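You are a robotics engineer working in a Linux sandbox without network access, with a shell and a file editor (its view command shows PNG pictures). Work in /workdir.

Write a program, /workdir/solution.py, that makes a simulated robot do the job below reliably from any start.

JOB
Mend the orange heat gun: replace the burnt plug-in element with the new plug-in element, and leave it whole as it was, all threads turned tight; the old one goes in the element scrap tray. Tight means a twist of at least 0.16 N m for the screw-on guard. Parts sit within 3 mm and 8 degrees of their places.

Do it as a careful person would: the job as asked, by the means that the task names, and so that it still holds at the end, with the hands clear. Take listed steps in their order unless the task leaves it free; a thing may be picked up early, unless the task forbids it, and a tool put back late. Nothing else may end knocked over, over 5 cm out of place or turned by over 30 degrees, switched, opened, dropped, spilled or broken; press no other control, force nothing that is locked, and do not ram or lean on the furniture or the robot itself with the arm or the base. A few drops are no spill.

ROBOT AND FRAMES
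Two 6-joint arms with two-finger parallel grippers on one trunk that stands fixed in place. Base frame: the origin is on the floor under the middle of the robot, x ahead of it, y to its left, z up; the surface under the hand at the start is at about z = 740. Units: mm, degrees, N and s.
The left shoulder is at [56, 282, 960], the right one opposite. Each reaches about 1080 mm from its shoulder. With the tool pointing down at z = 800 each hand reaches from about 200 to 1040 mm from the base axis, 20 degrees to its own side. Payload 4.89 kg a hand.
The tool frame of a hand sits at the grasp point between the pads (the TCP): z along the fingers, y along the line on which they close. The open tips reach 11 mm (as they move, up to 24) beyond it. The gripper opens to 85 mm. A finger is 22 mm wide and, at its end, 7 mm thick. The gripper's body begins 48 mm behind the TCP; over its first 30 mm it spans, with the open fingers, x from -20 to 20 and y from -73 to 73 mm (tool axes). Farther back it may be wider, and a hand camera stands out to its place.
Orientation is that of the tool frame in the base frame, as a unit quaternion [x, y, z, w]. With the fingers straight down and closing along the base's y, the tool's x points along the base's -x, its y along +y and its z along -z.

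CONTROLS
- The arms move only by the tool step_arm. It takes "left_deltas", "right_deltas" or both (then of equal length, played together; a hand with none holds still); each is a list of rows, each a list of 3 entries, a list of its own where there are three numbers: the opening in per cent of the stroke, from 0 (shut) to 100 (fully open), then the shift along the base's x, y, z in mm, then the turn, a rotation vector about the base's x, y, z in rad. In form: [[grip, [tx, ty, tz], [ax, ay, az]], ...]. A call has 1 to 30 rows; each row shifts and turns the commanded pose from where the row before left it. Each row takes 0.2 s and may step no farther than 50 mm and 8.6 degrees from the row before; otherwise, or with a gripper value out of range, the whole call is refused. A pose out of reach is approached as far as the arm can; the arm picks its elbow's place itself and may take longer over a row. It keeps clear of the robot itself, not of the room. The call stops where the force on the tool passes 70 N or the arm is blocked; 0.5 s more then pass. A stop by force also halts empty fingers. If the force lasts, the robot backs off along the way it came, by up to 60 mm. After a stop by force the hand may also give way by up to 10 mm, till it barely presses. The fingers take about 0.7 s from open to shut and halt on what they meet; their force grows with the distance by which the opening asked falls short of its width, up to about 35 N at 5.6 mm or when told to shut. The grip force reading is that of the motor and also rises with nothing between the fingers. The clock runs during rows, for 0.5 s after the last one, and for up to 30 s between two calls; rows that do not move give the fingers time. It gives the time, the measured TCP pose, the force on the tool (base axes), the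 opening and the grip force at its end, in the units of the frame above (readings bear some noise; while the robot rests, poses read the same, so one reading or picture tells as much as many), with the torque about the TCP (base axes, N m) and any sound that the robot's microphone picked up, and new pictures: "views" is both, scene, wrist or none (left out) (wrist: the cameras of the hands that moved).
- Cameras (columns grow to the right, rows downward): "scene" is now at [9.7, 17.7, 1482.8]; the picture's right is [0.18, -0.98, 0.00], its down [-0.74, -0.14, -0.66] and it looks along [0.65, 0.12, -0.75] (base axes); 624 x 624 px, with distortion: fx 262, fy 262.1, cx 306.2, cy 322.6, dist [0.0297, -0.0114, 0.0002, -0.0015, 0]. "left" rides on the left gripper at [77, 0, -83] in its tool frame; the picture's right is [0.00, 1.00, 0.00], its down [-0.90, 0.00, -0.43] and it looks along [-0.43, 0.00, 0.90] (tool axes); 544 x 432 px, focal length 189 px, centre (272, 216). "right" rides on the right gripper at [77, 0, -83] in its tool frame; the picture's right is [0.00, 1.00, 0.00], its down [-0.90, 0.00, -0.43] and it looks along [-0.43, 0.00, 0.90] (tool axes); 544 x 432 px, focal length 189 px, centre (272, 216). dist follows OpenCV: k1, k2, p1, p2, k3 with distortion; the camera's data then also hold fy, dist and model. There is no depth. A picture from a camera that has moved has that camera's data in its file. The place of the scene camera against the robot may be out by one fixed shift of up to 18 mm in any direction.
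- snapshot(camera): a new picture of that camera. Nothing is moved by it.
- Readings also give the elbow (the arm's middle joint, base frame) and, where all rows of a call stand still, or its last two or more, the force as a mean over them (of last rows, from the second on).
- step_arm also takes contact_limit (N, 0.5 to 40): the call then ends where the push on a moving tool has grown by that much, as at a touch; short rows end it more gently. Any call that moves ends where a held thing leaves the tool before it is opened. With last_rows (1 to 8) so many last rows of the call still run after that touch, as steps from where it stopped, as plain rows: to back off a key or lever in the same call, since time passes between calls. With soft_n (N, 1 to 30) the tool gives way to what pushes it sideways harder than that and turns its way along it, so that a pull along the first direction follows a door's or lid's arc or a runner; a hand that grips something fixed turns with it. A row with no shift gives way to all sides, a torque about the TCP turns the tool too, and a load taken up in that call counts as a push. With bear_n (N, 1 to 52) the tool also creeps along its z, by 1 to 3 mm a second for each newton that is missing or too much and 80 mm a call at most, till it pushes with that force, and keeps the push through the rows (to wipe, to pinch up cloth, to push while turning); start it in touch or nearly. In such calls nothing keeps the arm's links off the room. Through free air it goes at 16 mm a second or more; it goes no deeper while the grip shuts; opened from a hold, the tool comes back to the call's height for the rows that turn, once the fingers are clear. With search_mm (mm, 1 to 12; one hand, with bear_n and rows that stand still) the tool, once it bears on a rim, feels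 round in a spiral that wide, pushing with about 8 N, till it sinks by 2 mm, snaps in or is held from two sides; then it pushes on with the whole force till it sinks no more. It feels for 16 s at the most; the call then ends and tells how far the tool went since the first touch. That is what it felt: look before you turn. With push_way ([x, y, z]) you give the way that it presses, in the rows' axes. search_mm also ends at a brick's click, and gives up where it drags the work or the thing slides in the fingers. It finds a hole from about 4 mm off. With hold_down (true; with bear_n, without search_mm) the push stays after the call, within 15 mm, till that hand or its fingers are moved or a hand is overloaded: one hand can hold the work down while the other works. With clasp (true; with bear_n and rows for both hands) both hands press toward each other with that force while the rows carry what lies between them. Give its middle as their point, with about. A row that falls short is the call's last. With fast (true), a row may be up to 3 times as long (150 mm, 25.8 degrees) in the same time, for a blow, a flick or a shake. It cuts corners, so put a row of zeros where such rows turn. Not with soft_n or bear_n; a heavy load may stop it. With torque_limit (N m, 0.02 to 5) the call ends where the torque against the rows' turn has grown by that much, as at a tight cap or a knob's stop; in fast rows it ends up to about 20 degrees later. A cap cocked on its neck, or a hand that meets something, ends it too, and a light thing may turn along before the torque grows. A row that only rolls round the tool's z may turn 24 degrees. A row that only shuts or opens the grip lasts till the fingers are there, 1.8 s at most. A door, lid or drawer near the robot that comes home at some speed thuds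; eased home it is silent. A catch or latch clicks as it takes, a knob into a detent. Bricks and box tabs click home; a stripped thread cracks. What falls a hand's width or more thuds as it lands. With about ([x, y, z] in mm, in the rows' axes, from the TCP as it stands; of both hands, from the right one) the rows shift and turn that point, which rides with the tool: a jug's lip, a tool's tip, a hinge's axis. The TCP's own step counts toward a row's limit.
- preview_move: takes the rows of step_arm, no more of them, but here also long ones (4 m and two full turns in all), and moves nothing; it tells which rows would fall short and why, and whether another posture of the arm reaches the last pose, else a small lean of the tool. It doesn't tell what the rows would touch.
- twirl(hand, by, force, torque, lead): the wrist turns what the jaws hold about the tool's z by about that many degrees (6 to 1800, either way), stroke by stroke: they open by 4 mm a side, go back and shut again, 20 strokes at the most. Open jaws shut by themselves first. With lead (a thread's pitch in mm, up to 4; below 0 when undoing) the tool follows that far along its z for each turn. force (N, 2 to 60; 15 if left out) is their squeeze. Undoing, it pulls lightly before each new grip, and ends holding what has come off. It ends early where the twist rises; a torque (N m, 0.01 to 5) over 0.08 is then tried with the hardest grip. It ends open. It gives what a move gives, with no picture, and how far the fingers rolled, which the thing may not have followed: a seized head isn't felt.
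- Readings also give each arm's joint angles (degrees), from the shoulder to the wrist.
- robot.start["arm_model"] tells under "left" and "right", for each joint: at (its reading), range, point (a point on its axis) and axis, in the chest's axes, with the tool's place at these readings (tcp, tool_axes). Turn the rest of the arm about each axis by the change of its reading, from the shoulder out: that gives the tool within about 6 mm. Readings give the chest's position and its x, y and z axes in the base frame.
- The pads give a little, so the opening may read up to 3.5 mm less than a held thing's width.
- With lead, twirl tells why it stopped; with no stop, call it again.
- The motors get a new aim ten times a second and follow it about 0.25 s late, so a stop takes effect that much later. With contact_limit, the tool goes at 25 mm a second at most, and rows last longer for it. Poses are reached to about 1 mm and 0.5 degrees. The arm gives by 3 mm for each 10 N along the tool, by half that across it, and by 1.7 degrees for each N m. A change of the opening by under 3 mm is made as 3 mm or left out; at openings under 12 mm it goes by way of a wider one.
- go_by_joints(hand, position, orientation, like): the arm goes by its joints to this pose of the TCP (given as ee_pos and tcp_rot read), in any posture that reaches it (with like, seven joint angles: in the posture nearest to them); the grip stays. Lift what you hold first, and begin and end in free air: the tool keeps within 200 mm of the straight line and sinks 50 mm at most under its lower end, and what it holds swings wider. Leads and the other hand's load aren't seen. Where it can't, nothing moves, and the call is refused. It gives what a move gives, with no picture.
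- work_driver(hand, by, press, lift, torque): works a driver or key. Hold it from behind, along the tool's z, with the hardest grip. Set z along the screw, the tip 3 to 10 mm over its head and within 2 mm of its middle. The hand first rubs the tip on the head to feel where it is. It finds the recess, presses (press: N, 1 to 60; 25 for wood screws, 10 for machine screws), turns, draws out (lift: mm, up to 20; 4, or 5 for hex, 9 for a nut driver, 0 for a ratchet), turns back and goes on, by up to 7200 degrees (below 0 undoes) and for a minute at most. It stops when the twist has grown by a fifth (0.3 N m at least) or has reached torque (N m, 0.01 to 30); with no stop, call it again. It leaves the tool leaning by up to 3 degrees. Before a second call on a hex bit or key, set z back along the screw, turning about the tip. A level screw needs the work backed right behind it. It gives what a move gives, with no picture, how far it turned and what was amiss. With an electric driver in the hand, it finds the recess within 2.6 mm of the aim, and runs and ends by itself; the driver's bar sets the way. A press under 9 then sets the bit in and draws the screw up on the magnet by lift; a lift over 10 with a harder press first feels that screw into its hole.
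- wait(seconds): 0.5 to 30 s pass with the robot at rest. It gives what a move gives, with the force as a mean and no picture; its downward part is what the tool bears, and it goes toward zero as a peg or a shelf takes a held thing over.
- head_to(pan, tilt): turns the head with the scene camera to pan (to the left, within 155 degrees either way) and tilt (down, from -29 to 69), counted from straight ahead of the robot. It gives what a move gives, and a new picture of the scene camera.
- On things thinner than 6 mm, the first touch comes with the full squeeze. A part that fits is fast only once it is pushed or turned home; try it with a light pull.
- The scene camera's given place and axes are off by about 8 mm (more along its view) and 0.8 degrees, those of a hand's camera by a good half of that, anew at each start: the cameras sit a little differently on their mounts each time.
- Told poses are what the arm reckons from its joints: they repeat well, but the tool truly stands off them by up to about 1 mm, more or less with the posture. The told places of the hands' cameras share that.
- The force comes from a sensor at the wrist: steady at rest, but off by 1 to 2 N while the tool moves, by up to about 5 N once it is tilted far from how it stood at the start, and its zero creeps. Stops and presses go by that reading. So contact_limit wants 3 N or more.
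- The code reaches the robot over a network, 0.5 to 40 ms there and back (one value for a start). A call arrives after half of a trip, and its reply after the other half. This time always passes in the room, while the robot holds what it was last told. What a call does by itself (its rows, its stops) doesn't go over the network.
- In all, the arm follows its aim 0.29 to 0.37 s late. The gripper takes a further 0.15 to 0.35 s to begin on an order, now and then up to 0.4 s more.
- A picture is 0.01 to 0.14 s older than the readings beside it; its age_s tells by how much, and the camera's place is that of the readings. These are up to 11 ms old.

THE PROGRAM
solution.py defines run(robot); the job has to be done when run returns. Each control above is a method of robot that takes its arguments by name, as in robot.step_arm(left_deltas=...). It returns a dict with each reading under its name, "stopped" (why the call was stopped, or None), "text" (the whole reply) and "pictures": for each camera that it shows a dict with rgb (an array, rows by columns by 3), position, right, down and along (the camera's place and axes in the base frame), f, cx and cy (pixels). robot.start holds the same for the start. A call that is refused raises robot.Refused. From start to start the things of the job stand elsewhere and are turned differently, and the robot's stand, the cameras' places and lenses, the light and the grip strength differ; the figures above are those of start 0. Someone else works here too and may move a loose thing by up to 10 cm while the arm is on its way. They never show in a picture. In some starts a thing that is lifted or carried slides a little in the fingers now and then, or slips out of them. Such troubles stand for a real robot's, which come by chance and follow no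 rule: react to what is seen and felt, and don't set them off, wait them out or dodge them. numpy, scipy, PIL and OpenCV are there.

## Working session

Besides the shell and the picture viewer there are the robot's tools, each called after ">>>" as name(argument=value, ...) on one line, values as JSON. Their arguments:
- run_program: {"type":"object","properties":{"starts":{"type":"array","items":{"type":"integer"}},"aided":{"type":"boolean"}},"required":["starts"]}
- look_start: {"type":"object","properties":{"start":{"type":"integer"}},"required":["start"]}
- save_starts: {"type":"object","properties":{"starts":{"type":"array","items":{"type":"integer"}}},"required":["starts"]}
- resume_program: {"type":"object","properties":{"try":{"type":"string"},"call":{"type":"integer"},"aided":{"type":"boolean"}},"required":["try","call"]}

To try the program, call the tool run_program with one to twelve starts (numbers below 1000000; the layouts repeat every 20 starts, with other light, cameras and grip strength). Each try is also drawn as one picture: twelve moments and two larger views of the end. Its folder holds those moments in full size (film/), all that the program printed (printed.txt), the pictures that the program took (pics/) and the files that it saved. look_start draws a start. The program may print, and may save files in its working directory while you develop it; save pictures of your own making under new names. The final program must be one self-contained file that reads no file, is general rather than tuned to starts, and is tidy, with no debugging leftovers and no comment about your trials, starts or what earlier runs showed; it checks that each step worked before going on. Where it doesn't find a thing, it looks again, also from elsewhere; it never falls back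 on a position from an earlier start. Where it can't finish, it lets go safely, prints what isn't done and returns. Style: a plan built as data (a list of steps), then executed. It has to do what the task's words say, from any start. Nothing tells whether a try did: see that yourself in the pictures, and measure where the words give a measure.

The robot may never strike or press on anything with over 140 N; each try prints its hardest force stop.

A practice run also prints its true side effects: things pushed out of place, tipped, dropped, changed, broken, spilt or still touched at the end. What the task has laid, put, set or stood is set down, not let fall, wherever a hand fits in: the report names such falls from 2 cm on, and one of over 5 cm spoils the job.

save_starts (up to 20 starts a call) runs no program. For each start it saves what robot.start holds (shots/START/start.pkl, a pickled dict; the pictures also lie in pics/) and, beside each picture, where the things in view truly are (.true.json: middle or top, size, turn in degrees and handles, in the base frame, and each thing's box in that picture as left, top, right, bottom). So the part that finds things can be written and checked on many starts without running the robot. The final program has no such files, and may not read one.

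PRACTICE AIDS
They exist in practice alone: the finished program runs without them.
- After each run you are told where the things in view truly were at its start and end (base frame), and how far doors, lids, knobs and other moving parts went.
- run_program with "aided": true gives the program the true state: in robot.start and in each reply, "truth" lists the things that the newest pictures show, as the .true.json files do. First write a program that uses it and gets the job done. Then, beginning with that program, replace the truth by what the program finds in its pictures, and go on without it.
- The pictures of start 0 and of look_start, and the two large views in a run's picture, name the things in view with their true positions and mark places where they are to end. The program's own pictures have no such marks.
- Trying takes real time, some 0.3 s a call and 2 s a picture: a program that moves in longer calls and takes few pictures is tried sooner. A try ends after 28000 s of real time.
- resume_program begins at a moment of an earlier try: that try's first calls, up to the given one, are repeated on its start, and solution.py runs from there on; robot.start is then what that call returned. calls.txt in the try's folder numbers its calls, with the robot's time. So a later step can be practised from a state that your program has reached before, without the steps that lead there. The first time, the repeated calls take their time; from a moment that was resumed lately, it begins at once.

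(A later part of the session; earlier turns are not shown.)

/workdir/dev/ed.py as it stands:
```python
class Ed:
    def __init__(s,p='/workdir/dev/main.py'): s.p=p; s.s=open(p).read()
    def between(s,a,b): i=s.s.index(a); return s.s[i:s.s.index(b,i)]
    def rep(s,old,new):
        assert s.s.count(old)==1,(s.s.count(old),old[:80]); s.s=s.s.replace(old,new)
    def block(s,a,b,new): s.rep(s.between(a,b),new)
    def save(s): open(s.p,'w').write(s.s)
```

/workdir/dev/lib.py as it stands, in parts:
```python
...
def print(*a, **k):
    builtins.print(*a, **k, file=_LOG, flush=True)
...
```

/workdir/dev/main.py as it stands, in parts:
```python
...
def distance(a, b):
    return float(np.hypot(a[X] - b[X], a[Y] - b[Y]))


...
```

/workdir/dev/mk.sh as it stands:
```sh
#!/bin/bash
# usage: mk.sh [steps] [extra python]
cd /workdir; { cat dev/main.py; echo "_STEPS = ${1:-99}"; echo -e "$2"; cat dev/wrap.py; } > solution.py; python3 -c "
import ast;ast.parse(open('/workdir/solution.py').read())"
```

>>> run_program(starts=[1,7,11,16], aided=true)

```text
start 1: the program ran to its end; ended at 1234 s after 2253 calls; force stops 0; side effects: none; picture: runs/071_start1/film.png
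truly, at the start (base frame, mm): flanged outlet tube middle [600.0, 120.0, 931.0], turned -90.0 degrees; new plug-in element middle [680.0, -50.0, 788.0], turned -90.0 degrees; screw-on guard middle [600.0, 120.0, 899.0], turned -90.0 degrees; wide nozzle middle [600.0, 120.0, 991.0], turned -90.0 degrees; element scrap tray top [462.0, 47.0, 744.0], turned 106.0 degrees
truly, at the end (base frame, mm): flanged outlet tube middle [600.0, 119.0, 931.0], turned -91.0 degrees; new plug-in element middle [680.0, -50.0, 788.0], turned -90.0 degrees; screw-on guard middle [599.0, 119.0, 899.0], turned -90.0 degrees; wide nozzle middle [197.0, 176.0, 754.0], turned 173.0 degrees; element scrap tray top [461.0, 44.0, 744.0], turned 107.0 degrees; guide pillar middle [605.0, 645.0, 777.0], turned -90.0 degrees; element scrap tray middle [461.0, 44.0, 757.0], turned 107.0 degrees; guide pillar middle [605.0, 695.0, 777.0], turned -90.0 degrees; locating ring middle [500.0, 695.0, 749.0], turned -90.0 degrees; stripped gun body middle [599.0, 184.0, 815.0], turned -90.0 degrees; sprue bush middle [605.0, 745.0, 762.0], turned -90.0 degrees; ejector pin middle [605.0, 795.0, 774.0], turned -90.0 degrees; core insert middle [520.0, 775.0, 750.0], turned -90.0 degrees
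TEST drop 53: off [1.0, 0.0] z 1003.0 yaw -97.0 tilt 1
The nozzle has slipped out of the fingers.
TEST    parked: off [-159.0, -249.0] z 769.0 yaw -90.0 tilt 0
TEST drop 35: off [1.0, 0.0] z 1003.0 yaw -96.0 tilt 2
The nozzle has slipped out of the fingers.
TEST    parked: off [-159.0, -250.0] z 769.0 yaw -90.0 tilt 0
TEST drop 35: off [0.0, 0.0] z 1003.0 yaw -96.0 tilt 1
The nozzle has slipped out of the fingers.
TEST    parked: off [-157.0, -249.0] z 769.0 yaw -89.0 tilt 0
TEST drop 42: off [9.0, 3.0] z 1003.0 yaw -93.0 tilt 18
The nozzle has slipped out of the fingers.
TEST    parked: off [-159.0, -249.0] z 769.0 yaw -93.0 tilt 0
TEST drop 58: off [-402.0, 57.0] z 754.0 yaw 173.0 tilt 114
The nozzle has slipped out of the fingers.
Looking for the nozzle on the bench.
Could not pull the nozzle off: the nozzle is not to be seen.
Not done: pull the nozzle off.

start 7: the program ran to its end; ended at 354 s after 315 calls; force stops 0; side effects: rg body is still touched; picture: runs/071_start7/film.png
truly, at the start (base frame, mm): flanged outlet tube middle [600.0, 70.0, 931.0], turned -90.0 degrees; new plug-in element middle [680.0, -100.0, 788.0], turned -90.0 degrees; screw-on guard middle [600.0, 70.0, 899.0], turned -90.0 degrees; wide nozzle middle [600.0, 70.0, 991.0], turned -90.0 degrees; element scrap tray top [563.0, -222.0, 744.0], turned -67.0 degrees; stripped gun body middle [600.0, 135.0, 815.0], turned -90.0 degrees
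truly, at the end (base frame, mm): flanged outlet tube middle [600.0, 70.0, 931.0], turned -90.0 degrees; new plug-in element middle [680.0, -100.0, 788.0], turned -90.0 degrees; screw-on guard middle [601.0, 70.0, 899.0], turned -90.0 degrees; wide nozzle middle [380.0, -10.0, 769.0], turned -91.0 degrees; element scrap tray top [563.0, -222.0, 744.0], turned -67.0 degrees; stripped gun body middle [601.0, 135.0, 815.0], turned -90.0 degrees; element scrap tray middle [563.0, -222.0, 757.0], turned -67.0 degrees; hot end leaflet middle [881.0, 286.0, 873.0], turned -91.0 degrees
TEST drop 51: off [0.0, 0.0] z 1003.0 yaw -95.0 tilt 1
The nozzle has slipped out of the fingers.
TEST    parked: off [-221.0, -81.0] z 769.0 yaw -90.0 tilt 0
TEST drop 20: off [5.0, 2.0] z 1004.0 yaw -93.0 tilt 10
The nozzle has slipped out of the fingers.
TEST    parked: off [-221.0, -79.0] z 769.0 yaw -93.0 tilt 0
TEST drop 52: off [0.0, -1.0] z 1003.0 yaw -95.0 tilt 3
The nozzle has slipped out of the fingers.
TEST    parked: off [-221.0, -80.0] z 769.0 yaw -94.0 tilt 0
TEST drop 16: off [8.0, -4.0] z 1003.0 yaw -94.0 tilt 17
The nozzle has slipped out of the fingers.
TEST    parked: off [-224.0, -80.0] z 769.0 yaw -95.0 tilt 0
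TEST drop 29: off [1.0, -2.0] z 1004.0 yaw -94.0 tilt 3
The nozzle has slipped out of the fingers.
TEST    parked: off [-220.0, -80.0] z 769.0 yaw -92.0 tilt 0
TEST drop 33: off [0.0, -2.0] z 1004.0 yaw -93.0 tilt 3
The nozzle has slipped out of the fingers.
TEST    parked: off [-220.0, -80.0] z 769.0 yaw -91.0 tilt 0
The heat gun is mended.

start 11: the program ran to its end; ended at 335 s after 309 calls; force stops 0; side effects: rg body is still touched; picture: runs/071_start11/film.png
truly, at the start (base frame, mm): flanged outlet tube middle [600.0, 120.0, 931.0], turned -90.0 degrees; new plug-in element middle [680.0, -50.0, 788.0], turned -90.0 degrees; screw-on guard middle [600.0, 120.0, 899.0], turned -90.0 degrees; wide nozzle middle [600.0, 120.0, 991.0], turned -90.0 degrees; element scrap tray top [480.0, -143.0, 744.0], turned -96.0 degrees; stripped gun body middle [600.0, 185.0, 815.0], turned -90.0 degrees
truly, at the end (base frame, mm): flanged outlet tube middle [600.0, 119.0, 931.0], turned -90.0 degrees; new plug-in element middle [680.0, -50.0, 788.0], turned -90.0 degrees; screw-on guard middle [600.0, 119.0, 899.0], turned -90.0 degrees; wide nozzle middle [370.0, 70.0, 769.0], turned -94.0 degrees; element scrap tray top [480.0, -143.0, 744.0], turned -96.0 degrees; stripped gun body middle [600.0, 184.0, 815.0], turned -90.0 degrees; hot end leaflet middle [831.0, 323.0, 873.0], turned -84.0 degrees; element scrap tray middle [480.0, -143.0, 757.0], turned -96.0 degrees
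TEST drop 60: off [-8.0, 2.0] z 1003.0 yaw -97.0 tilt 17
The nozzle has slipped out of the fingers.
TEST    parked: off [-230.0, -49.0] z 769.0 yaw -94.0 tilt 0
TEST drop 54: off [1.0, 1.0] z 1003.0 yaw -96.0 tilt 4
The nozzle has slipped out of the fingers.
TEST    parked: off [-230.0, -50.0] z 769.0 yaw -88.0 tilt 0
TEST drop 41: off [1.0, 1.0] z 1004.0 yaw -94.0 tilt 1
The nozzle has slipped out of the fingers.
TEST    parked: off [-230.0, -50.0] z 769.0 yaw -90.0 tilt 0
TEST drop 41: off [2.0, -1.0] z 1003.0 yaw -95.0 tilt 4
The nozzle has slipped out of the fingers.
TEST    parked: off [-230.0, -50.0] z 769.0 yaw -91.0 tilt 0
TEST drop 24: off [1.0, 0.0] z 1004.0 yaw -94.0 tilt 2
The nozzle has slipped out of the fingers.
TEST    parked: off [-230.0, -50.0] z 769.0 yaw -91.0 tilt 0
TEST drop 47: off [1.0, 0.0] z 1003.0 yaw -95.0 tilt 3
The nozzle has slipped out of the fingers.
TEST    parked: off [-230.0, -49.0] z 769.0 yaw -94.0 tilt 0
The heat gun is mended.

start 16: the program ran to its end; ended at 347 s after 312 calls; force stops 0; side effects: rg body is still touched; picture: runs/071_start16/film.png
truly, at the start (base frame, mm): flanged outlet tube middle [700.0, 170.0, 931.0], turned -90.0 degrees; new plug-in element middle [780.0, 0.0, 788.0], turned -90.0 degrees; screw-on guard middle [700.0, 170.0, 899.0], turned -90.0 degrees; wide nozzle middle [700.0, 170.0, 991.0], turned -90.0 degrees; element scrap tray top [614.0, -12.0, 744.0], turned 90.0 degrees
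truly, at the end (base frame, mm): flanged outlet tube middle [699.0, 170.0, 931.0], turned -90.0 degrees; new plug-in element middle [780.0, 0.0, 788.0], turned -90.0 degrees; screw-on guard middle [700.0, 170.0, 899.0], turned -90.0 degrees; wide nozzle middle [469.0, 116.0, 769.0], turned -86.0 degrees; element scrap tray top [614.0, -12.0, 744.0], turned 90.0 degrees; stripped gun body middle [700.0, 235.0, 815.0], turned -90.0 degrees; element scrap tray middle [614.0, -12.0, 757.0], turned 90.0 degrees; hot end leaflet middle [939.0, 375.0, 873.0], turned -95.0 degrees
TEST drop 51: off [9.0, 2.0] z 1002.0 yaw -94.0 tilt 19
The nozzle has slipped out of the fingers.
TEST    parked: off [-235.0, -58.0] z 769.0 yaw -93.0 tilt 0
TEST drop 45: off [0.0, 0.0] z 1003.0 yaw -95.0 tilt 1
The nozzle has slipped out of the fingers.
TEST    parked: off [-230.0, -55.0] z 769.0 yaw -91.0 tilt 0
TEST drop 56: off [0.0, 0.0] z 1003.0 yaw -95.0 tilt 1
The nozzle has slipped out of the fingers.
TEST    parked: off [-230.0, -55.0] z 769.0 yaw -89.0 tilt 0
TEST drop 47: off [7.0, 5.0] z 1003.0 yaw -94.0 tilt 17
The nozzle has slipped out of the fingers.
TEST    parked: off [-231.0, -54.0] z 769.0 yaw -93.0 tilt 0
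TEST drop 46: off [-3.0, -9.0] z 1003.0 yaw -94.0 tilt 18
The nozzle has slipped out of the fingers.
TEST    parked: off [-233.0, -53.0] z 769.0 yaw -93.0 tilt 0
TEST drop 16: off [-1.0, 3.0] z 1004.0 yaw -93.0 tilt 5
The nozzle has slipped out of the fingers.
TEST    parked: off [-230.0, -54.0] z 769.0 yaw -86.0 tilt 0
The heat gun is mended.
```

```bash
cd /workdir; L=runs/071_start1/log.txt; sed -n '/> retrieve/,$p' $L | grep -E "> find_lying|< look_down_on|> stand_up|> lay_down|< take_fallen|> seek|short by" | cut -c1-130 | sed 's/ (\[.*//' | awk '!/preview/ || c++<6' | head -60
```

```text
> seek slot [596. 119.2 799.44 -82.61 0. ] 150
> seek nfoot [596. 119.2 799.44 -82.61 0. ] 150
> find_lying nozzle [ 596. 119.2 1085.3] 0.68
  #340 preview right hand would fall short: row 1 (row 1: the arm would meet the other arm; short by 69.0 mm and 0.0 degrees; no c
  #341 preview right hand would fall short: row 1 (row 1: the arm would meet the other arm; short by 73.0 mm and 0.0 degrees; no c
  #342 preview right hand would fall short: row 1 (row 1: the arm would meet the other arm; short by 77.0 mm and 0.0 degrees; no c
  #343 preview right hand would fall short: row 1 (row 1: the arm would meet the other arm; short by 80.0 mm and 0.0 degrees; no c
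  #344 preview right hand would fall short: row 1 (row 1: the arm would meet the other arm; short by 81.0 mm and 0.0 degrees; no c
  #345 preview right hand would fall short: row 1 (row 1: the arm would meet the other arm; short by 83.0 mm and 0.0 degrees; no c
< look_down_on nozzle -> (0.75 [196.36 159.49 740. 80. 0. ] side114) T[nozzle [197, 176, 754] top 785 yaw 173 tilt 114]
< look_down_on nozzle -> (0.65 [711.9 241.79 740. 248. 0. ] side83) T[nozzle [197, 176, 754] top 785 yaw 173 tilt 114]
< look_down_on nozzle -> (-1.00 [852.38 214.43 741.44 280. 0. ] None) T[nozzle [197, 176, 754] top 785 yaw 173 tilt 114]
< look_down_on nozzle -> (-1.00 [672.86 -66.57 740. 32. 0. ] side83) T[nozzle [197, 176, 754] top 785 yaw 173 tilt 114]
< look_down_on nozzle -> (-1.00 [705.38 305.43 741.44 240. 0. ] None) T[nozzle [197, 176, 754] top 785 yaw 173 tilt 114]
< look_down_on nozzle -> (0.63 [709.44 241.22 740. 256. 0. ] side83) T[nozzle [197, 176, 754] top 785 yaw 173 tilt 114]
< look_down_on nozzle -> (0.46 [152.38 -56.84 740. 64. 0. ] side114) T[nozzle [197, 176, 754] top 785 yaw 173 tilt 114]
< look_down_on nozzle -> (-1.00 [810.38 200.43 741.44 340. 0. ] None) T[nozzle [197, 176, 754] top 785 yaw 173 tilt 114]
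< look_down_on nozzle -> (-1.00 [693.99 -57.67 740. 120. 0. ] side83) T[nozzle [197, 176, 754] top 785 yaw 173 tilt 114]
  #565 [432] r step_ p=[618.1 209.5 1085.1] h=97.5 z=[0.1 0.2] j7=121.8 f=[-0.3 0.1 -0.1] w=85.2 e=[0.8 -5.6 -0.3][0.2 -0.1 0.2] #
  #566 [433] r step_ p=[617.1 211.3 1084.9] h=97.5 z=[0.1 0.2] j7=121.9 f=[-0.1 -0.5 -0.6] w=85.2 e=[-0.2 -3.8 -0.5][0.2 -0.1 0.2]
< look_down_on nozzle -> (-1.00 [607.38 291.43 741.44 140. 0. ] None) T[nozzle [197, 176, 754] top 785 yaw 173 tilt 114]
< look_down_on nozzle -> (-1.00 [623.53 95.83 740. 328. 0. ] side114) T[nozzle [197, 176, 754] top 785 yaw 173 tilt 114]
< look_down_on nozzle -> (-1.00 [845.38 179.43 741.44 60. 0. ] None) T[nozzle [197, 176, 754] top 785 yaw 173 tilt 114]
< look_down_on nozzle -> (0.01 [357.23 259.23 740. 8. 0. ] side114) T[nozzle [197, 176, 754] top 785 yaw 173 tilt 114]
< look_down_on nozzle -> (0.00 [366.28 246.41 740. 184. 0. ] side114) T[nozzle [197, 176, 754] top 785 yaw 173 tilt 114]
> seek slot [196.36 159.49 799.44 -82.61 0. ] 150
> seek nfoot [196.36 159.49 799.44 -82.61 0. ] 150
> find_lying nozzle [196.36 159.49 740. 80. 0. ] 0.68
< look_down_on nozzle -> (-1.00 [670.18 -38.47 740. 344. 0. ] side83) T[nozzle [197, 176, 754] top 785 yaw 173 tilt 114]
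< look_down_on nozzle -> (-1.00 [698.38 319.43 741.44 260. 0. ] None) T[nozzle [197, 176, 754] top 785 yaw 173 tilt 114]
< look_down_on nozzle -> (0.63 [710.67 241.05 740. 248. 0. ] side83) T[nozzle [197, 176, 754] top 785 yaw 173 tilt 114]
< look_down_on nozzle -> (0.73 [195.94 159.55 740. 80. 0. ] side114) T[nozzle [197, 176, 754] top 785 yaw 173 tilt 114]
< look_down_on nozzle -> (-1.00 [698.38 235.43 741.44 240. 0. ] None) T[nozzle [197, 176, 754] top 785 yaw 173 tilt 114]
< look_down_on nozzle -> (0.50 [164.69 -26.93 740. 272. 0. ] side114) T[nozzle [197, 176, 754] top 785 yaw 173 tilt 114]
< look_down_on nozzle -> (0.53 [634.76 271.43 740. 88. 0. ] side114) T[nozzle [197, 176, 754] top 785 yaw 173 tilt 114]
< look_down_on nozzle -> (-1.00 [692.44 -61.62 740. 104. 0. ] side83) T[nozzle [197, 176, 754] top 785 yaw 173 tilt 114]
< look_down_on nozzle -> (-1.00 [810.38 172.43 741.44 340. 0. ] None) T[nozzle [197, 176, 754] top 785 yaw 173 tilt 114]
< look_down_on nozzle -> (-1.00 [852.38 200.43 741.44 280. 0. ] None) T[nozzle [197, 176, 754] top 785 yaw 173 tilt 114]
< look_down_on nozzle -> (0.14 [431. 150.9 740. 112. 0. ] side114) T[nozzle [197, 176, 754] top 785 yaw 173 tilt 114]
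> stand_up nozzle [195.94 159.55 740. 80. 0. ] side114
  #984 [615] r step_* p=[197.0 158.9 817.9] h=-100.0 z=[-0.1 0.2] j7=-16.5 f=[0.0 -0.1 0.0] w=67.2 e=[0.4 -0.5 49.5][0.2 0.0 0.0] 
> seek slot [196.1 159.3 799.44 -82.61 0. ] 150
> seek nfoot [196.1 159.3 799.44 -82.61 0. ] 150
  #1085 [692] r step_ p=[88.6 156.9 1085.1] h=-82.5 z=[0.1 0.1] j7=-23.8 f=[0.9 0.2 -0.4] w=85.2 e=[2.5 -2.4 -0.3][0.1 -0.1 0.2] #
  #1086 [693] r step_ p=[88.8 156.8 1085.1] h=-82.5 z=[-0.0 0.2] j7=-23.8 f=[0.6 -0.3 -0.4] w=85.2 e=[2.7 -2.5 -0.3][0.2 0.0 0.2] 
> find_lying nozzle [196.1 159.3 890.5] 0.68
< look_down_on nozzle -> (-1.00 [705.38 312.43 741.44 240. 0. ] None) T[nozzle [197, 176, 754] top 785 yaw 173 tilt 114]
< look_down_on nozzle -> (-1.00 [669.16 -37.45 740. 344. 0. ] side83) T[nozzle [197, 176, 754] top 785 yaw 173 tilt 114]
< look_down_on nozzle -> (0.63 [710.77 240.78 740. 248. 0. ] side83) T[nozzle [197, 176, 754] top 785 yaw 173 tilt 114]
< look_down_on nozzle -> (0.73 [195.88 158.32 740. 80. 0. ] side114) T[nozzle [197, 176, 754] top 785 yaw 173 tilt 114]
< look_down_on nozzle -> (-1.00 [698.38 235.43 741.44 240. 0. ] None) T[nozzle [197, 176, 754] top 785 yaw 173 tilt 114]
< look_down_on nozzle -> (0.48 [165.48 -45.44 740. 184. 0. ] side114) T[nozzle [197, 176, 754] top 785 yaw 173 tilt 114]
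< look_down_on nozzle -> (0.49 [632.57 280.11 740. 64. 0. ] side114) T[nozzle [197, 176, 754] top 785 yaw 173 tilt 114]
< look_down_on nozzle -> (-1.00 [692.43 -59.15 740. 112. 0. ] side83) T[nozzle [197, 176, 754] top 785 yaw 173 tilt 114]
< look_down_on nozzle -> (-1.00 [838.38 186.43 741.44 280. 0. ] None) T[nozzle [197, 176, 754] top 785 yaw 173 tilt 114]
< look_down_on nozzle -> (0.01 [360.33 246.48 740. 176. 0. ] side114) T[nozzle [197, 176, 754] top 785 yaw 173 tilt 114]
< look_down_on nozzle -> (0.00 [366.21 244.23 740. 184. 0. ] side114) T[nozzle [197, 176, 754] top 785 yaw 173 tilt 114]
< look_down_on nozzle -> (0.18 [396.34 128.89 740. 120. 0. ] side114) T[nozzle [197, 176, 754] top 785 yaw 173 tilt 114]
> stand_up nozzle [195.88 158.32 740. 80. 0. ] side114
  #1333 [791] r step_* p=[196.4 158.5 817.4] h=-100.0 z=[0.0 0.2] j7=-16.3 f=[0.2 0.7 0.0] w=67.2 e=[-0.2 0.3 49.0][0.1 -0.0 0.0] 
```

View /workdir/runs/071_start1/film.png

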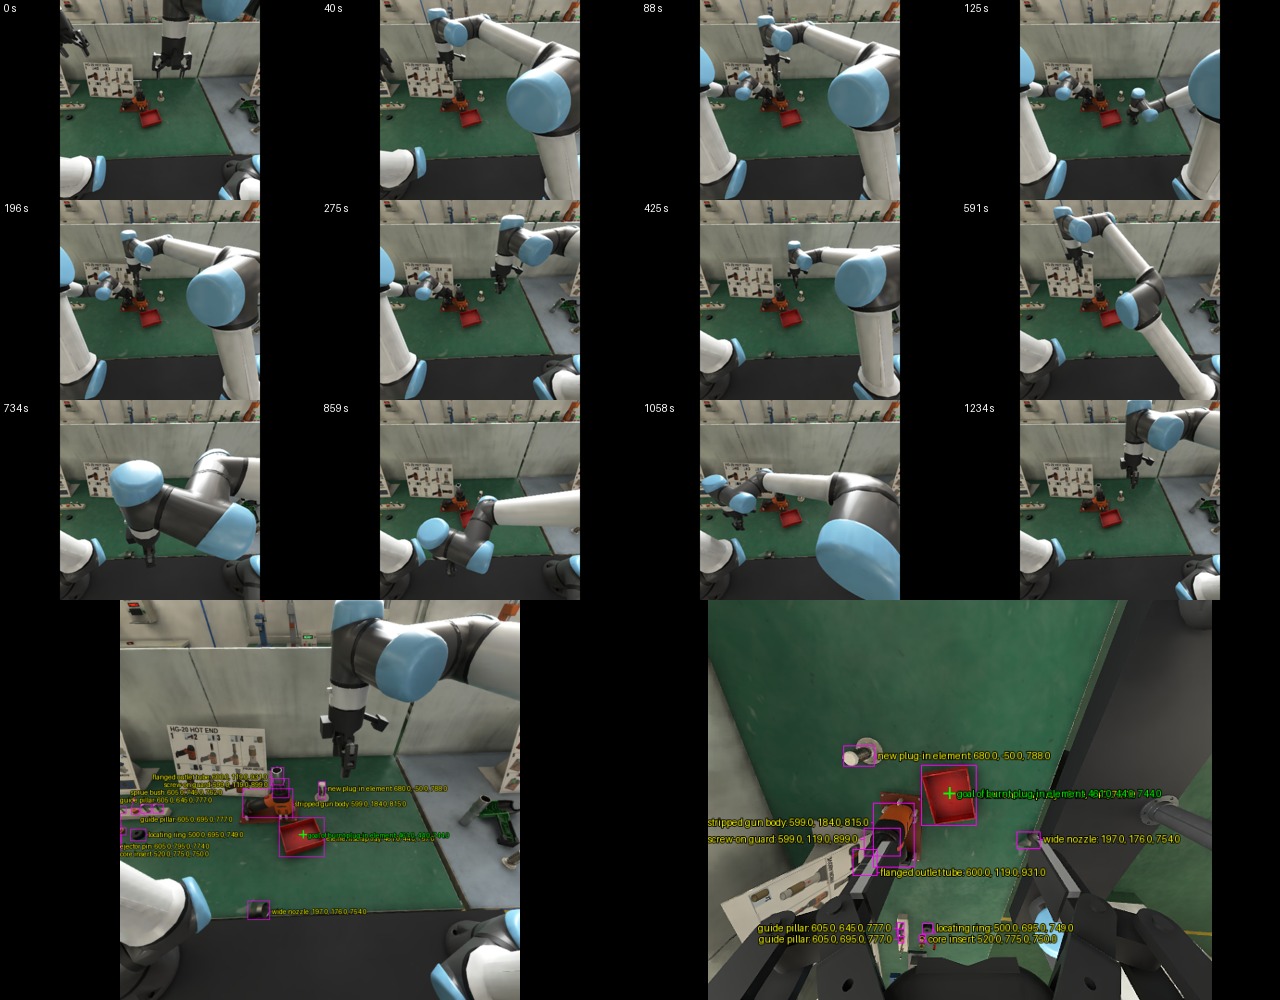

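```bash
cd /workdir; awk 'length>120{print FILENAME": "FNR": "length}' dev/main.py; python3 -m pyflakes dev/main.py 2>&1 | head; diff dev/main_v15.py dev/main.py | grep '^>' | cut -c1-130; bash dev/mk.sh
```

```text
python3.13: No module named pyflakes
> TALL = 115.0            # a load is not carried over what stands higher, other than at the ceiling
> HAND_ROOM = 115.0       # what the hand needs beside its TCP, whichever way it is turned
>     def close_on(self, part, pose, slack=2.5):
>         if abs(hand.width - part.width) > slack:
>     def carry(self, position, rotation, level):
>         """Take a load there at the level, so that it cannot fall far; rise only where something tall is near."""
>         hand = self.right
>         way = np.linspace((*hand.aim[:2], level), (*position[:2], level), 20)
>         near = np.any([np.linalg.norm(way[:, :2] - (x, y), axis=1) < radius + HAND_ROOM
>                        for x, y, radius, top in self.obstacles(None, self.gun_held) if top > TALL], axis=0)
>         heights = np.where(near[:-1] | near[1:], self.ceiling, level)
>         for leg in np.flatnonzero(np.diff(heights)):
>             hand.travel(way[leg + 1], rotation, heights[leg])
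>         hand.travel(position, rotation, heights[-1])
> 
>         self.carry(position, rotation, self.bench + TUBE.height + CLEARANCE + self.hold.part.grip)
>         """A part that has slipped out is back on the gun, perched on top of it, or somewhere on the bench."""
>         may_perch = part is NOZZLE and near[Z] > self.bench + part.below + part.grip + 10
>         if distance(near, self.axis) > 120 or not (self.grip_perched if may_perch else self.is_on_gun)(part):
>     def grip_perched(self, part):
>         """Feel for a part that has fallen onto the tube and sits askew on it; True if it is then in the hand."""
>         pose, rotation = self.on_gun(part.below + part.height - 2), tool(self.heading, self.lean)
>         self.go(pose[:3] + HOVER * UP, rotation)
>         if self.right.move(self.grip_point(part, pose, rotation), touch=5) or not self.close_on(part, pose, slack=7):
>             self.release(part, pose)
>             return False
>         self.note_hold()
>         return True
> 
>         for attempt in range(15):
>                     pose, lying = self.find_lying(part, near, FAIR_MATCH if attempt < 5 else GOOD_MATCH)
>     def find_lying(self, part, near, least_score):
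>         middle, mistaken, finds = self.gun_frame(-130, -150, 0), self.taken(part), [(least_score, None, None)]
>         """The score, pose and side of a part that lies near the guess, with the camera straight above it.
> 
>         A match in the place of a known thing does not count.
>         """
>                 score, pose, lying = best_of((*view.search_colours(way.shape, guess, 60, range(0, 360, 8), 2.5), way)
>                                              for way in part.sides)
>                 vacant = all(distance(pose, thing) > thing[2] for thing in self.obstacles(part, left_hand=False))
>                 return score if vacant else -1.0, pose, lying
>     def carry_fallen(self, spot, rotation):
>         self.carry(np.array([*spot[:2], self.bench + LOW]), rotation, self.bench + LOW)
>         self.carry_fallen(spot, tool(90))
>         self.carry_fallen(spot, tool(heading - pose[HEADING] - 90))
```

>>> run_program(starts=[138,126])

```text
start 138: the program ran to its end; ended at 654 s after 384 calls; force stops 0; side effects: none; picture: runs/072_start138/film.png
truly, at the start (base frame, mm): flanged outlet tube middle [650.0, 120.0, 931.0], turned -90.0 degrees; new plug-in element middle [730.0, -50.0, 788.0], turned -90.0 degrees; screw-on guard middle [650.0, 120.0, 899.0], turned -90.0 degrees; wide nozzle middle [650.0, 120.0, 991.0], turned -90.0 degrees; element scrap tray top [573.0, -171.0, 744.0], turned -77.0 degrees
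truly, at the end (base frame, mm): flanged outlet tube middle [651.0, 120.0, 931.0], turned -80.0 degrees; new plug-in element middle [651.0, 121.0, 917.0], turned -90.0 degrees; screw-on guard middle [651.0, 121.0, 899.0], turned -92.0 degrees; wide nozzle middle [651.0, 120.0, 991.0], turned -92.0 degrees; burnt plug-in element middle [574.0, -171.0, 789.0], turned -90.0 degrees; element scrap tray top [573.0, -171.0, 744.0], turned -77.0 degrees; stripped gun body middle [651.0, 186.0, 815.0], turned -90.0 degrees; hot end leaflet middle [888.0, 316.0, 873.0], turned -85.0 degrees; element scrap tray middle [573.0, -171.0, 757.0], turned -77.0 degrees; guide pillar middle [655.0, 645.0, 777.0], turned -90.0 degrees
The heat gun is mended.

start 126: the program ran to its end; ended at 1070 s after 750 calls; force stops 0; side effects: none; picture: runs/072_start126/film.png
truly, at the start (base frame, mm): flanged outlet tube middle [650.0, 170.0, 931.0], turned -90.0 degrees; new plug-in element middle [730.0, 0.0, 788.0], turned -90.0 degrees; screw-on guard middle [650.0, 170.0, 899.0], turned -90.0 degrees; wide nozzle middle [650.0, 170.0, 991.0], turned -90.0 degrees; element scrap tray top [553.0, -7.0, 744.0], turned -55.0 degrees; stripped gun body middle [650.0, 235.0, 815.0], turned -90.0 degrees; element scrap tray middle [553.0, -7.0, 757.0], turned -55.0 degrees
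truly, at the end (base frame, mm): flanged outlet tube middle [649.0, 170.0, 931.0], turned -89.0 degrees; new plug-in element middle [649.0, 171.0, 917.0], turned -90.0 degrees; screw-on guard middle [649.0, 171.0, 900.0], turned -92.0 degrees; wide nozzle middle [649.0, 170.0, 991.0], turned -89.0 degrees; burnt plug-in element middle [551.0, -9.0, 789.0], turned -91.0 degrees; element scrap tray top [554.0, -8.0, 744.0], turned -55.0 degrees; stripped gun body middle [649.0, 236.0, 815.0], turned -90.0 degrees; hot end leaflet middle [897.0, 420.0, 873.0], turned -90.0 degrees; element scrap tray middle [554.0, -8.0, 757.0], turned -55.0 degrees; guide pillar middle [655.0, 695.0, 777.0], turned -90.0 degrees
The nozzle has slipped out of the fingers.
Looking for the nozzle on the bench.
Putting the nozzle down to grip it afresh.
The heat gun is mended.
```

```bash
cd /workdir; python3 - <<'E'
import sys; sys.path.insert(0,'dev')
from ed import Ed
e=Ed()
e.rep('''        if distance(near, self.axis) > 120 or not (self.grip_perched if may_perch else self.is_on_gun)(part):
''','''        found_on_gun = self.grip_perched if may_perch else self.is_on_gun
        if distance(near, self.axis) > 120 or not found_on_gun(part):
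''')
e.save()
E
cp dev/main.py dev/main_v17.py; cp dev/main.py solution.py; python3 -c "import solution; print(len(solution.PLAN),'steps')"; grep -nE "open\(|pickle|truth|TEST|_log|imwrite" solution.py | grep -v set_opening; wc -l solution.py; rm -rf __pycache__
```

```text
17 steps
1435 solution.py
```

>>> run_program(starts=[140,141,142,143,144,145,146,147,148,149,150,151])

```text
start 140: the program ran to its end; ended at 699 s after 408 calls; force stops 0; side effects: none; picture: runs/073_start140/film.png
truly, at the start (base frame, mm): flanged outlet tube middle [600.0, 120.0, 931.0], turned -90.0 degrees; new plug-in element middle [680.0, -50.0, 788.0], turned -90.0 degrees; screw-on guard middle [600.0, 120.0, 899.0], turned -90.0 degrees; wide nozzle middle [600.0, 120.0, 991.0], turned -90.0 degrees; element scrap tray top [518.0, -163.0, 744.0], turned -95.0 degrees
truly, at the end (base frame, mm): flanged outlet tube middle [599.0, 120.0, 931.0], turned -90.0 degrees; new plug-in element middle [600.0, 120.0, 917.0], turned -90.0 degrees; screw-on guard middle [600.0, 120.0, 899.0], turned -95.0 degrees; wide nozzle middle [599.0, 120.0, 991.0], turned -91.0 degrees; burnt plug-in element middle [518.0, -164.0, 789.0], turned -90.0 degrees; element scrap tray top [518.0, -163.0, 744.0], turned -95.0 degrees; stripped gun body middle [600.0, 185.0, 815.0], turned -90.0 degrees; hot end leaflet middle [788.0, 509.0, 873.0], turned -83.0 degrees; element scrap tray middle [518.0, -163.0, 757.0], turned -95.0 degrees; guide pillar middle [605.0, 645.0, 777.0], turned -90.0 degrees
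The guard has slipped out of the fingers.
The heat gun is mended.

start 141: the program ran to its end; ended at 661 s after 387 calls; force stops 0; side effects: none; picture: runs/073_start141/film.png
truly, at the start (base frame, mm): flanged outlet tube middle [600.0, 120.0, 931.0], turned -90.0 degrees; new plug-in element middle [680.0, -50.0, 788.0], turned -90.0 degrees; screw-on guard middle [600.0, 120.0, 899.0], turned -90.0 degrees; wide nozzle middle [600.0, 120.0, 991.0], turned -90.0 degrees; element scrap tray top [462.0, 47.0, 744.0], turned 106.0 degrees
truly, at the end (base frame, mm): flanged outlet tube middle [599.0, 120.0, 931.0], turned -90.0 degrees; new plug-in element middle [599.0, 120.0, 917.0], turned -90.0 degrees; screw-on guard middle [599.0, 120.0, 900.0], turned -112.0 degrees; wide nozzle middle [599.0, 120.0, 991.0], turned -91.0 degrees; burnt plug-in element middle [463.0, 48.0, 789.0], turned -93.0 degrees; element scrap tray top [462.0, 47.0, 744.0], turned 106.0 degrees; stripped gun body middle [599.0, 185.0, 815.0], turned -90.0 degrees; hot end leaflet middle [806.0, 401.0, 873.0], turned -96.0 degrees; element scrap tray middle [462.0, 47.0, 757.0], turned 106.0 degrees; guide pillar middle [605.0, 645.0, 777.0], turned -90.0 degrees
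The heat gun is mended.

start 142: the program ran to its end; ended at 629 s after 385 calls; force stops 0; side effects: none; picture: runs/073_start142/film.png
truly, at the start (base frame, mm): flanged outlet tube middle [600.0, 120.0, 931.0], turned -90.0 degrees; new plug-in element middle [680.0, -50.0, 788.0], turned -90.0 degrees; screw-on guard middle [600.0, 120.0, 899.0], turned -90.0 degrees; wide nozzle middle [600.0, 120.0, 991.0], turned -90.0 degrees; element scrap tray top [515.0, -209.0, 744.0], turned -98.0 degrees; element scrap tray middle [515.0, -209.0, 757.0], turned -98.0 degrees
truly, at the end (base frame, mm): flanged outlet tube middle [599.0, 120.0, 931.0], turned -80.0 degrees; new plug-in element middle [599.0, 120.0, 917.0], turned -90.0 degrees; screw-on guard middle [599.0, 120.0, 900.0], turned -90.0 degrees; wide nozzle middle [599.0, 120.0, 991.0], turned -91.0 degrees; burnt plug-in element middle [514.0, -210.0, 789.0], turned -90.0 degrees; element scrap tray top [515.0, -209.0, 744.0], turned -98.0 degrees; stripped gun body middle [599.0, 185.0, 815.0], turned -90.0 degrees; hot end leaflet middle [791.0, 304.0, 873.0], turned -85.0 degrees; element scrap tray middle [515.0, -209.0, 757.0], turned -98.0 degrees; guide pillar middle [605.0, 645.0, 777.0], turned -90.0 degrees
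The heat gun is mended.

start 143: the program ran to its end; ended at 653 s after 395 calls; force stops 0; side effects: none; picture: runs/073_start143/film.png
truly, at the start (base frame, mm): flanged outlet tube middle [600.0, 170.0, 931.0], turned -90.0 degrees; new plug-in element middle [680.0, 0.0, 788.0], turned -90.0 degrees; screw-on guard middle [600.0, 170.0, 899.0], turned -90.0 degrees; wide nozzle middle [600.0, 170.0, 991.0], turned -90.0 degrees; element scrap tray top [514.0, -15.0, 744.0], turned -77.0 degrees; element scrap tray middle [514.0, -15.0, 757.0], turned -77.0 degrees; stripped gun body middle [600.0, 235.0, 815.0], turned -90.0 degrees
truly, at the end (base frame, mm): flanged outlet tube middle [601.0, 169.0, 931.0], turned -90.0 degrees; new plug-in element middle [601.0, 170.0, 917.0], turned -91.0 degrees; screw-on guard middle [601.0, 170.0, 899.0], turned -92.0 degrees; wide nozzle middle [601.0, 169.0, 991.0], turned -92.0 degrees; burnt plug-in element middle [514.0, -15.0, 789.0], turned -90.0 degrees; element scrap tray top [514.0, -15.0, 744.0], turned -77.0 degrees; stripped gun body middle [601.0, 235.0, 815.0], turned -90.0 degrees; hot end leaflet middle [808.0, 394.0, 873.0], turned -87.0 degrees; element scrap tray middle [514.0, -15.0, 757.0], turned -77.0 degrees; guide pillar middle [605.0, 695.0, 777.0], turned -90.0 degrees
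The heat gun is mended.

start 144: the program ran to its end; ended at 1447 s after 1106 calls; force stops 0; side effects: none; picture: runs/073_start144/film.png
truly, at the start (base frame, mm): flanged outlet tube middle [600.0, 70.0, 931.0], turned -90.0 degrees; new plug-in element middle [680.0, -100.0, 788.0], turned -90.0 degrees; screw-on guard middle [600.0, 70.0, 899.0], turned -90.0 degrees; wide nozzle middle [600.0, 70.0, 991.0], turned -90.0 degrees; element scrap tray top [566.0, -277.0, 744.0], turned -120.0 degrees; stripped gun body middle [600.0, 135.0, 815.0], turned -90.0 degrees; element scrap tray middle [566.0, -277.0, 757.0], turned -120.0 degrees
truly, at the end (base frame, mm): flanged outlet tube middle [601.0, 70.0, 931.0], turned -90.0 degrees; new plug-in element middle [601.0, 70.0, 917.0], turned 153.0 degrees; screw-on guard middle [601.0, 70.0, 900.0], turned -91.0 degrees; wide nozzle middle [601.0, 70.0, 991.0], turned 89.0 degrees; burnt plug-in element middle [566.0, -277.0, 789.0], turned -90.0 degrees; element scrap tray top [566.0, -277.0, 744.0], turned -120.0 degrees; stripped gun body middle [601.0, 135.0, 815.0], turned -90.0 degrees; hot end leaflet middle [808.0, 470.0, 873.0], turned -108.0 degrees; guide pillar middle [605.0, 595.0, 777.0], turned -90.0 degrees; element scrap tray middle [566.0, -277.0, 757.0], turned -120.0 degrees
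The nozzle has slipped out of the fingers.
Looking for the nozzle on the bench.
Looking for the nozzle on the bench.
Looking for the new element on the bench.
Putting the new element down to grip it afresh.
The nozzle has slipped out of the fingers.
Looking for the nozzle on the bench.
The heat gun is mended.

start 145: the program ran to its end; ended at 645 s after 384 calls; force stops 0; side effects: none; picture: runs/073_start145/film.png
truly, at the start (base frame, mm): flanged outlet tube middle [600.0, 220.0, 931.0], turned -90.0 degrees; new plug-in element middle [680.0, 50.0, 788.0], turned -90.0 degrees; screw-on guard middle [600.0, 220.0, 899.0], turned -90.0 degrees; wide nozzle middle [600.0, 220.0, 991.0], turned -90.0 degrees; element scrap tray top [504.0, 18.0, 744.0], turned -84.0 degrees; element scrap tray middle [504.0, 18.0, 757.0], turned -84.0 degrees
truly, at the end (base frame, mm): flanged outlet tube middle [600.0, 219.0, 931.0], turned -82.0 degrees; new plug-in element middle [600.0, 220.0, 917.0], turned -93.0 degrees; screw-on guard middle [600.0, 220.0, 900.0], turned -90.0 degrees; wide nozzle middle [600.0, 219.0, 991.0], turned -90.0 degrees; burnt plug-in element middle [502.0, 16.0, 789.0], turned -90.0 degrees; element scrap tray top [504.0, 18.0, 744.0], turned -84.0 degrees; stripped gun body middle [601.0, 285.0, 815.0], turned -90.0 degrees; hot end leaflet middle [792.0, 549.0, 873.0], turned -93.0 degrees; element scrap tray middle [504.0, 18.0, 757.0], turned -84.0 degrees; guide pillar middle [605.0, 745.0, 777.0], turned -90.0 degrees
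The heat gun is mended.

start 146: the program ran to its end; ended at 703 s after 386 calls; force stops 0; side effects: none; picture: runs/073_start146/film.png
truly, at the start (base frame, mm): flanged outlet tube middle [650.0, 170.0, 931.0], turned -90.0 degrees; new plug-in element middle [730.0, 0.0, 788.0], turned -90.0 degrees; screw-on guard middle [650.0, 170.0, 899.0], turned -90.0 degrees; wide nozzle middle [650.0, 170.0, 991.0], turned -90.0 degrees; element scrap tray top [553.0, -8.0, 744.0], turned -55.0 degrees
truly, at the end (base frame, mm): flanged outlet tube middle [649.0, 169.0, 931.0], turned -128.0 degrees; new plug-in element middle [650.0, 169.0, 917.0], turned -90.0 degrees; screw-on guard middle [650.0, 169.0, 900.0], turned 58.0 degrees; wide nozzle middle [649.0, 169.0, 991.0], turned -92.0 degrees; burnt plug-in element middle [552.0, -8.0, 789.0], turned -91.0 degrees; element scrap tray top [553.0, -8.0, 744.0], turned -55.0 degrees; stripped gun body middle [650.0, 234.0, 815.0], turned -90.0 degrees; hot end leaflet middle [897.0, 420.0, 873.0], turned -90.0 degrees; element scrap tray middle [553.0, -8.0, 757.0], turned -55.0 degrees; guide pillar middle [655.0, 695.0, 777.0], turned -90.0 degrees
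The heat gun is mended.

start 147: the program ran to its end; ended at 632 s after 376 calls; force stops 0; side effects: none; picture: runs/073_start147/film.png
truly, at the start (base frame, mm): flanged outlet tube middle [600.0, 70.0, 931.0], turned -90.0 degrees; new plug-in element middle [680.0, -100.0, 788.0], turned -90.0 degrees; screw-on guard middle [600.0, 70.0, 899.0], turned -90.0 degrees; wide nozzle middle [600.0, 70.0, 991.0], turned -90.0 degrees; element scrap tray top [563.0, -222.0, 744.0], turned -67.0 degrees
truly, at the end (base frame, mm): flanged outlet tube middle [600.0, 70.0, 931.0], turned -90.0 degrees; new plug-in element middle [601.0, 70.0, 917.0], turned -89.0 degrees; screw-on guard middle [601.0, 70.0, 900.0], turned -89.0 degrees; wide nozzle middle [600.0, 70.0, 991.0], turned -91.0 degrees; burnt plug-in element middle [563.0, -220.0, 789.0], turned -90.0 degrees; element scrap tray top [563.0, -222.0, 744.0], turned -67.0 degrees; stripped gun body middle [600.0, 135.0, 815.0], turned -90.0 degrees; hot end leaflet middle [881.0, 285.0, 873.0], turned -91.0 degrees; element scrap tray middle [563.0, -222.0, 757.0], turned -67.0 degrees; guide pillar middle [605.0, 595.0, 777.0], turned -90.0 degrees
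The heat gun is mended.

start 148: the program ran to its end; ended at 646 s after 390 calls; force stops 0; side effects: none; picture: runs/073_start148/film.png
truly, at the start (base frame, mm): flanged outlet tube middle [650.0, 170.0, 931.0], turned -90.0 degrees; new plug-in element middle [730.0, 0.0, 788.0], turned -90.0 degrees; screw-on guard middle [650.0, 170.0, 899.0], turned -90.0 degrees; wide nozzle middle [650.0, 170.0, 991.0], turned -90.0 degrees; element scrap tray top [574.0, -167.0, 744.0], turned -83.0 degrees; stripped gun body middle [650.0, 235.0, 815.0], turned -90.0 degrees
truly, at the end (base frame, mm): flanged outlet tube middle [651.0, 170.0, 931.0], turned -90.0 degrees; new plug-in element middle [651.0, 170.0, 917.0], turned -90.0 degrees; screw-on guard middle [651.0, 170.0, 899.0], turned -92.0 degrees; wide nozzle middle [651.0, 170.0, 991.0], turned -91.0 degrees; burnt plug-in element middle [574.0, -167.0, 789.0], turned -90.0 degrees; element scrap tray top [574.0, -167.0, 744.0], turned -83.0 degrees; stripped gun body middle [651.0, 235.0, 815.0], turned -90.0 degrees; hot end leaflet middle [864.0, 316.0, 873.0], turned -70.0 degrees; element scrap tray middle [574.0, -167.0, 757.0], turned -83.0 degrees; guide pillar middle [655.0, 695.0, 777.0], turned -90.0 degrees
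The heat gun is mended.

start 149: the program ran to its end; ended at 1057 s after 994 calls; force stops 0; side effects: rg nozzle on the floor; picture: runs/073_start149/film.png
truly, at the start (base frame, mm): flanged outlet tube middle [650.0, 120.0, 931.0], turned -90.0 degrees; new plug-in element middle [730.0, -50.0, 788.0], turned -90.0 degrees; screw-on guard middle [650.0, 120.0, 899.0], turned -90.0 degrees; wide nozzle middle [650.0, 120.0, 991.0], turned -90.0 degrees; element scrap tray top [558.0, -157.0, 744.0], turned -61.0 degrees; stripped gun body middle [650.0, 185.0, 815.0], turned -90.0 degrees
truly, at the end (base frame, mm): flanged outlet tube middle [649.0, 120.0, 931.0], turned -90.0 degrees; new plug-in element middle [649.0, 120.0, 917.0], turned -94.0 degrees; screw-on guard middle [649.0, 120.0, 900.0], turned -91.0 degrees; wide nozzle middle [321.0, 86.0, 14.0], turned 26.0 degrees; burnt plug-in element middle [558.0, -157.0, 789.0], turned -90.0 degrees; element scrap tray top [558.0, -157.0, 744.0], turned -61.0 degrees; element scrap tray middle [558.0, -157.0, 757.0], turned -61.0 degrees; guide pillar middle [655.0, 645.0, 777.0], turned -90.0 degrees; guide pillar middle [655.0, 695.0, 777.0], turned -90.0 degrees; locating ring middle [550.0, 695.0, 749.0], turned -90.0 degrees; stripped gun body middle [649.0, 185.0, 815.0], turned -90.0 degrees; sprue bush middle [655.0, 745.0, 762.0], turned -90.0 degrees; ejector pin middle [655.0, 795.0, 774.0], turned -90.0 degrees; core insert middle [570.0, 775.0, 750.0], turned -90.0 degrees
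Putting the new element down to grip it afresh.
The nozzle has slipped out of the fingers.
Looking for the nozzle on the bench.
Could not push the nozzle on: the nozzle is not to be seen.
Not done: push the nozzle on; let go of the gun; check the gun; take the hands away.

start 150: the program ran to its end; ended at 654 s after 384 calls; force stops 0; side effects: none; picture: runs/073_start150/film.png
truly, at the start (base frame, mm): flanged outlet tube middle [650.0, 70.0, 931.0], turned -90.0 degrees; new plug-in element middle [730.0, -100.0, 788.0], turned -90.0 degrees; screw-on guard middle [650.0, 70.0, 899.0], turned -90.0 degrees; wide nozzle middle [650.0, 70.0, 991.0], turned -90.0 degrees; element scrap tray top [635.0, -240.0, 744.0], turned -117.0 degrees
truly, at the end (base frame, mm): flanged outlet tube middle [649.0, 69.0, 931.0], turned -89.0 degrees; new plug-in element middle [649.0, 70.0, 917.0], turned -90.0 degrees; screw-on guard middle [649.0, 70.0, 900.0], turned -93.0 degrees; wide nozzle middle [649.0, 69.0, 991.0], turned -91.0 degrees; burnt plug-in element middle [633.0, -241.0, 789.0], turned -91.0 degrees; element scrap tray top [635.0, -240.0, 744.0], turned -117.0 degrees; stripped gun body middle [649.0, 135.0, 815.0], turned -90.0 degrees; hot end leaflet middle [845.0, 410.0, 873.0], turned -80.0 degrees; guide pillar middle [655.0, 595.0, 777.0], turned -90.0 degrees; element scrap tray middle [635.0, -240.0, 757.0], turned -117.0 degrees
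The heat gun is mended.

start 151: the program ran to its end; ended at 617 s after 375 calls; force stops 0; side effects: none; picture: runs/073_start151/film.png
truly, at the start (base frame, mm): flanged outlet tube middle [600.0, 120.0, 931.0], turned -90.0 degrees; new plug-in element middle [680.0, -50.0, 788.0], turned -90.0 degrees; screw-on guard middle [600.0, 120.0, 899.0], turned -90.0 degrees; wide nozzle middle [600.0, 120.0, 991.0], turned -90.0 degrees; element scrap tray top [480.0, -143.0, 744.0], turned -96.0 degrees; stripped gun body middle [600.0, 185.0, 815.0], turned -90.0 degrees; hot end leaflet middle [831.0, 323.0, 873.0], turned -84.0 degrees
truly, at the end (base frame, mm): flanged outlet tube middle [599.0, 120.0, 931.0], turned -90.0 degrees; screw-on guard middle [600.0, 121.0, 900.0], turned -91.0 degrees; wide nozzle middle [599.0, 120.0, 991.0], turned -93.0 degrees; burnt plug-in element middle [480.0, -141.0, 789.0], turned -90.0 degrees; element scrap tray top [480.0, -143.0, 744.0], turned -96.0 degrees; stripped gun body middle [600.0, 186.0, 815.0], turned -90.0 degrees; hot end leaflet middle [831.0, 323.0, 873.0], turned -84.0 degrees; element scrap tray middle [480.0, -143.0, 757.0], turned -96.0 degrees; guide pillar middle [605.0, 645.0, 777.0], turned -90.0 degrees
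The heat gun is mended.
```

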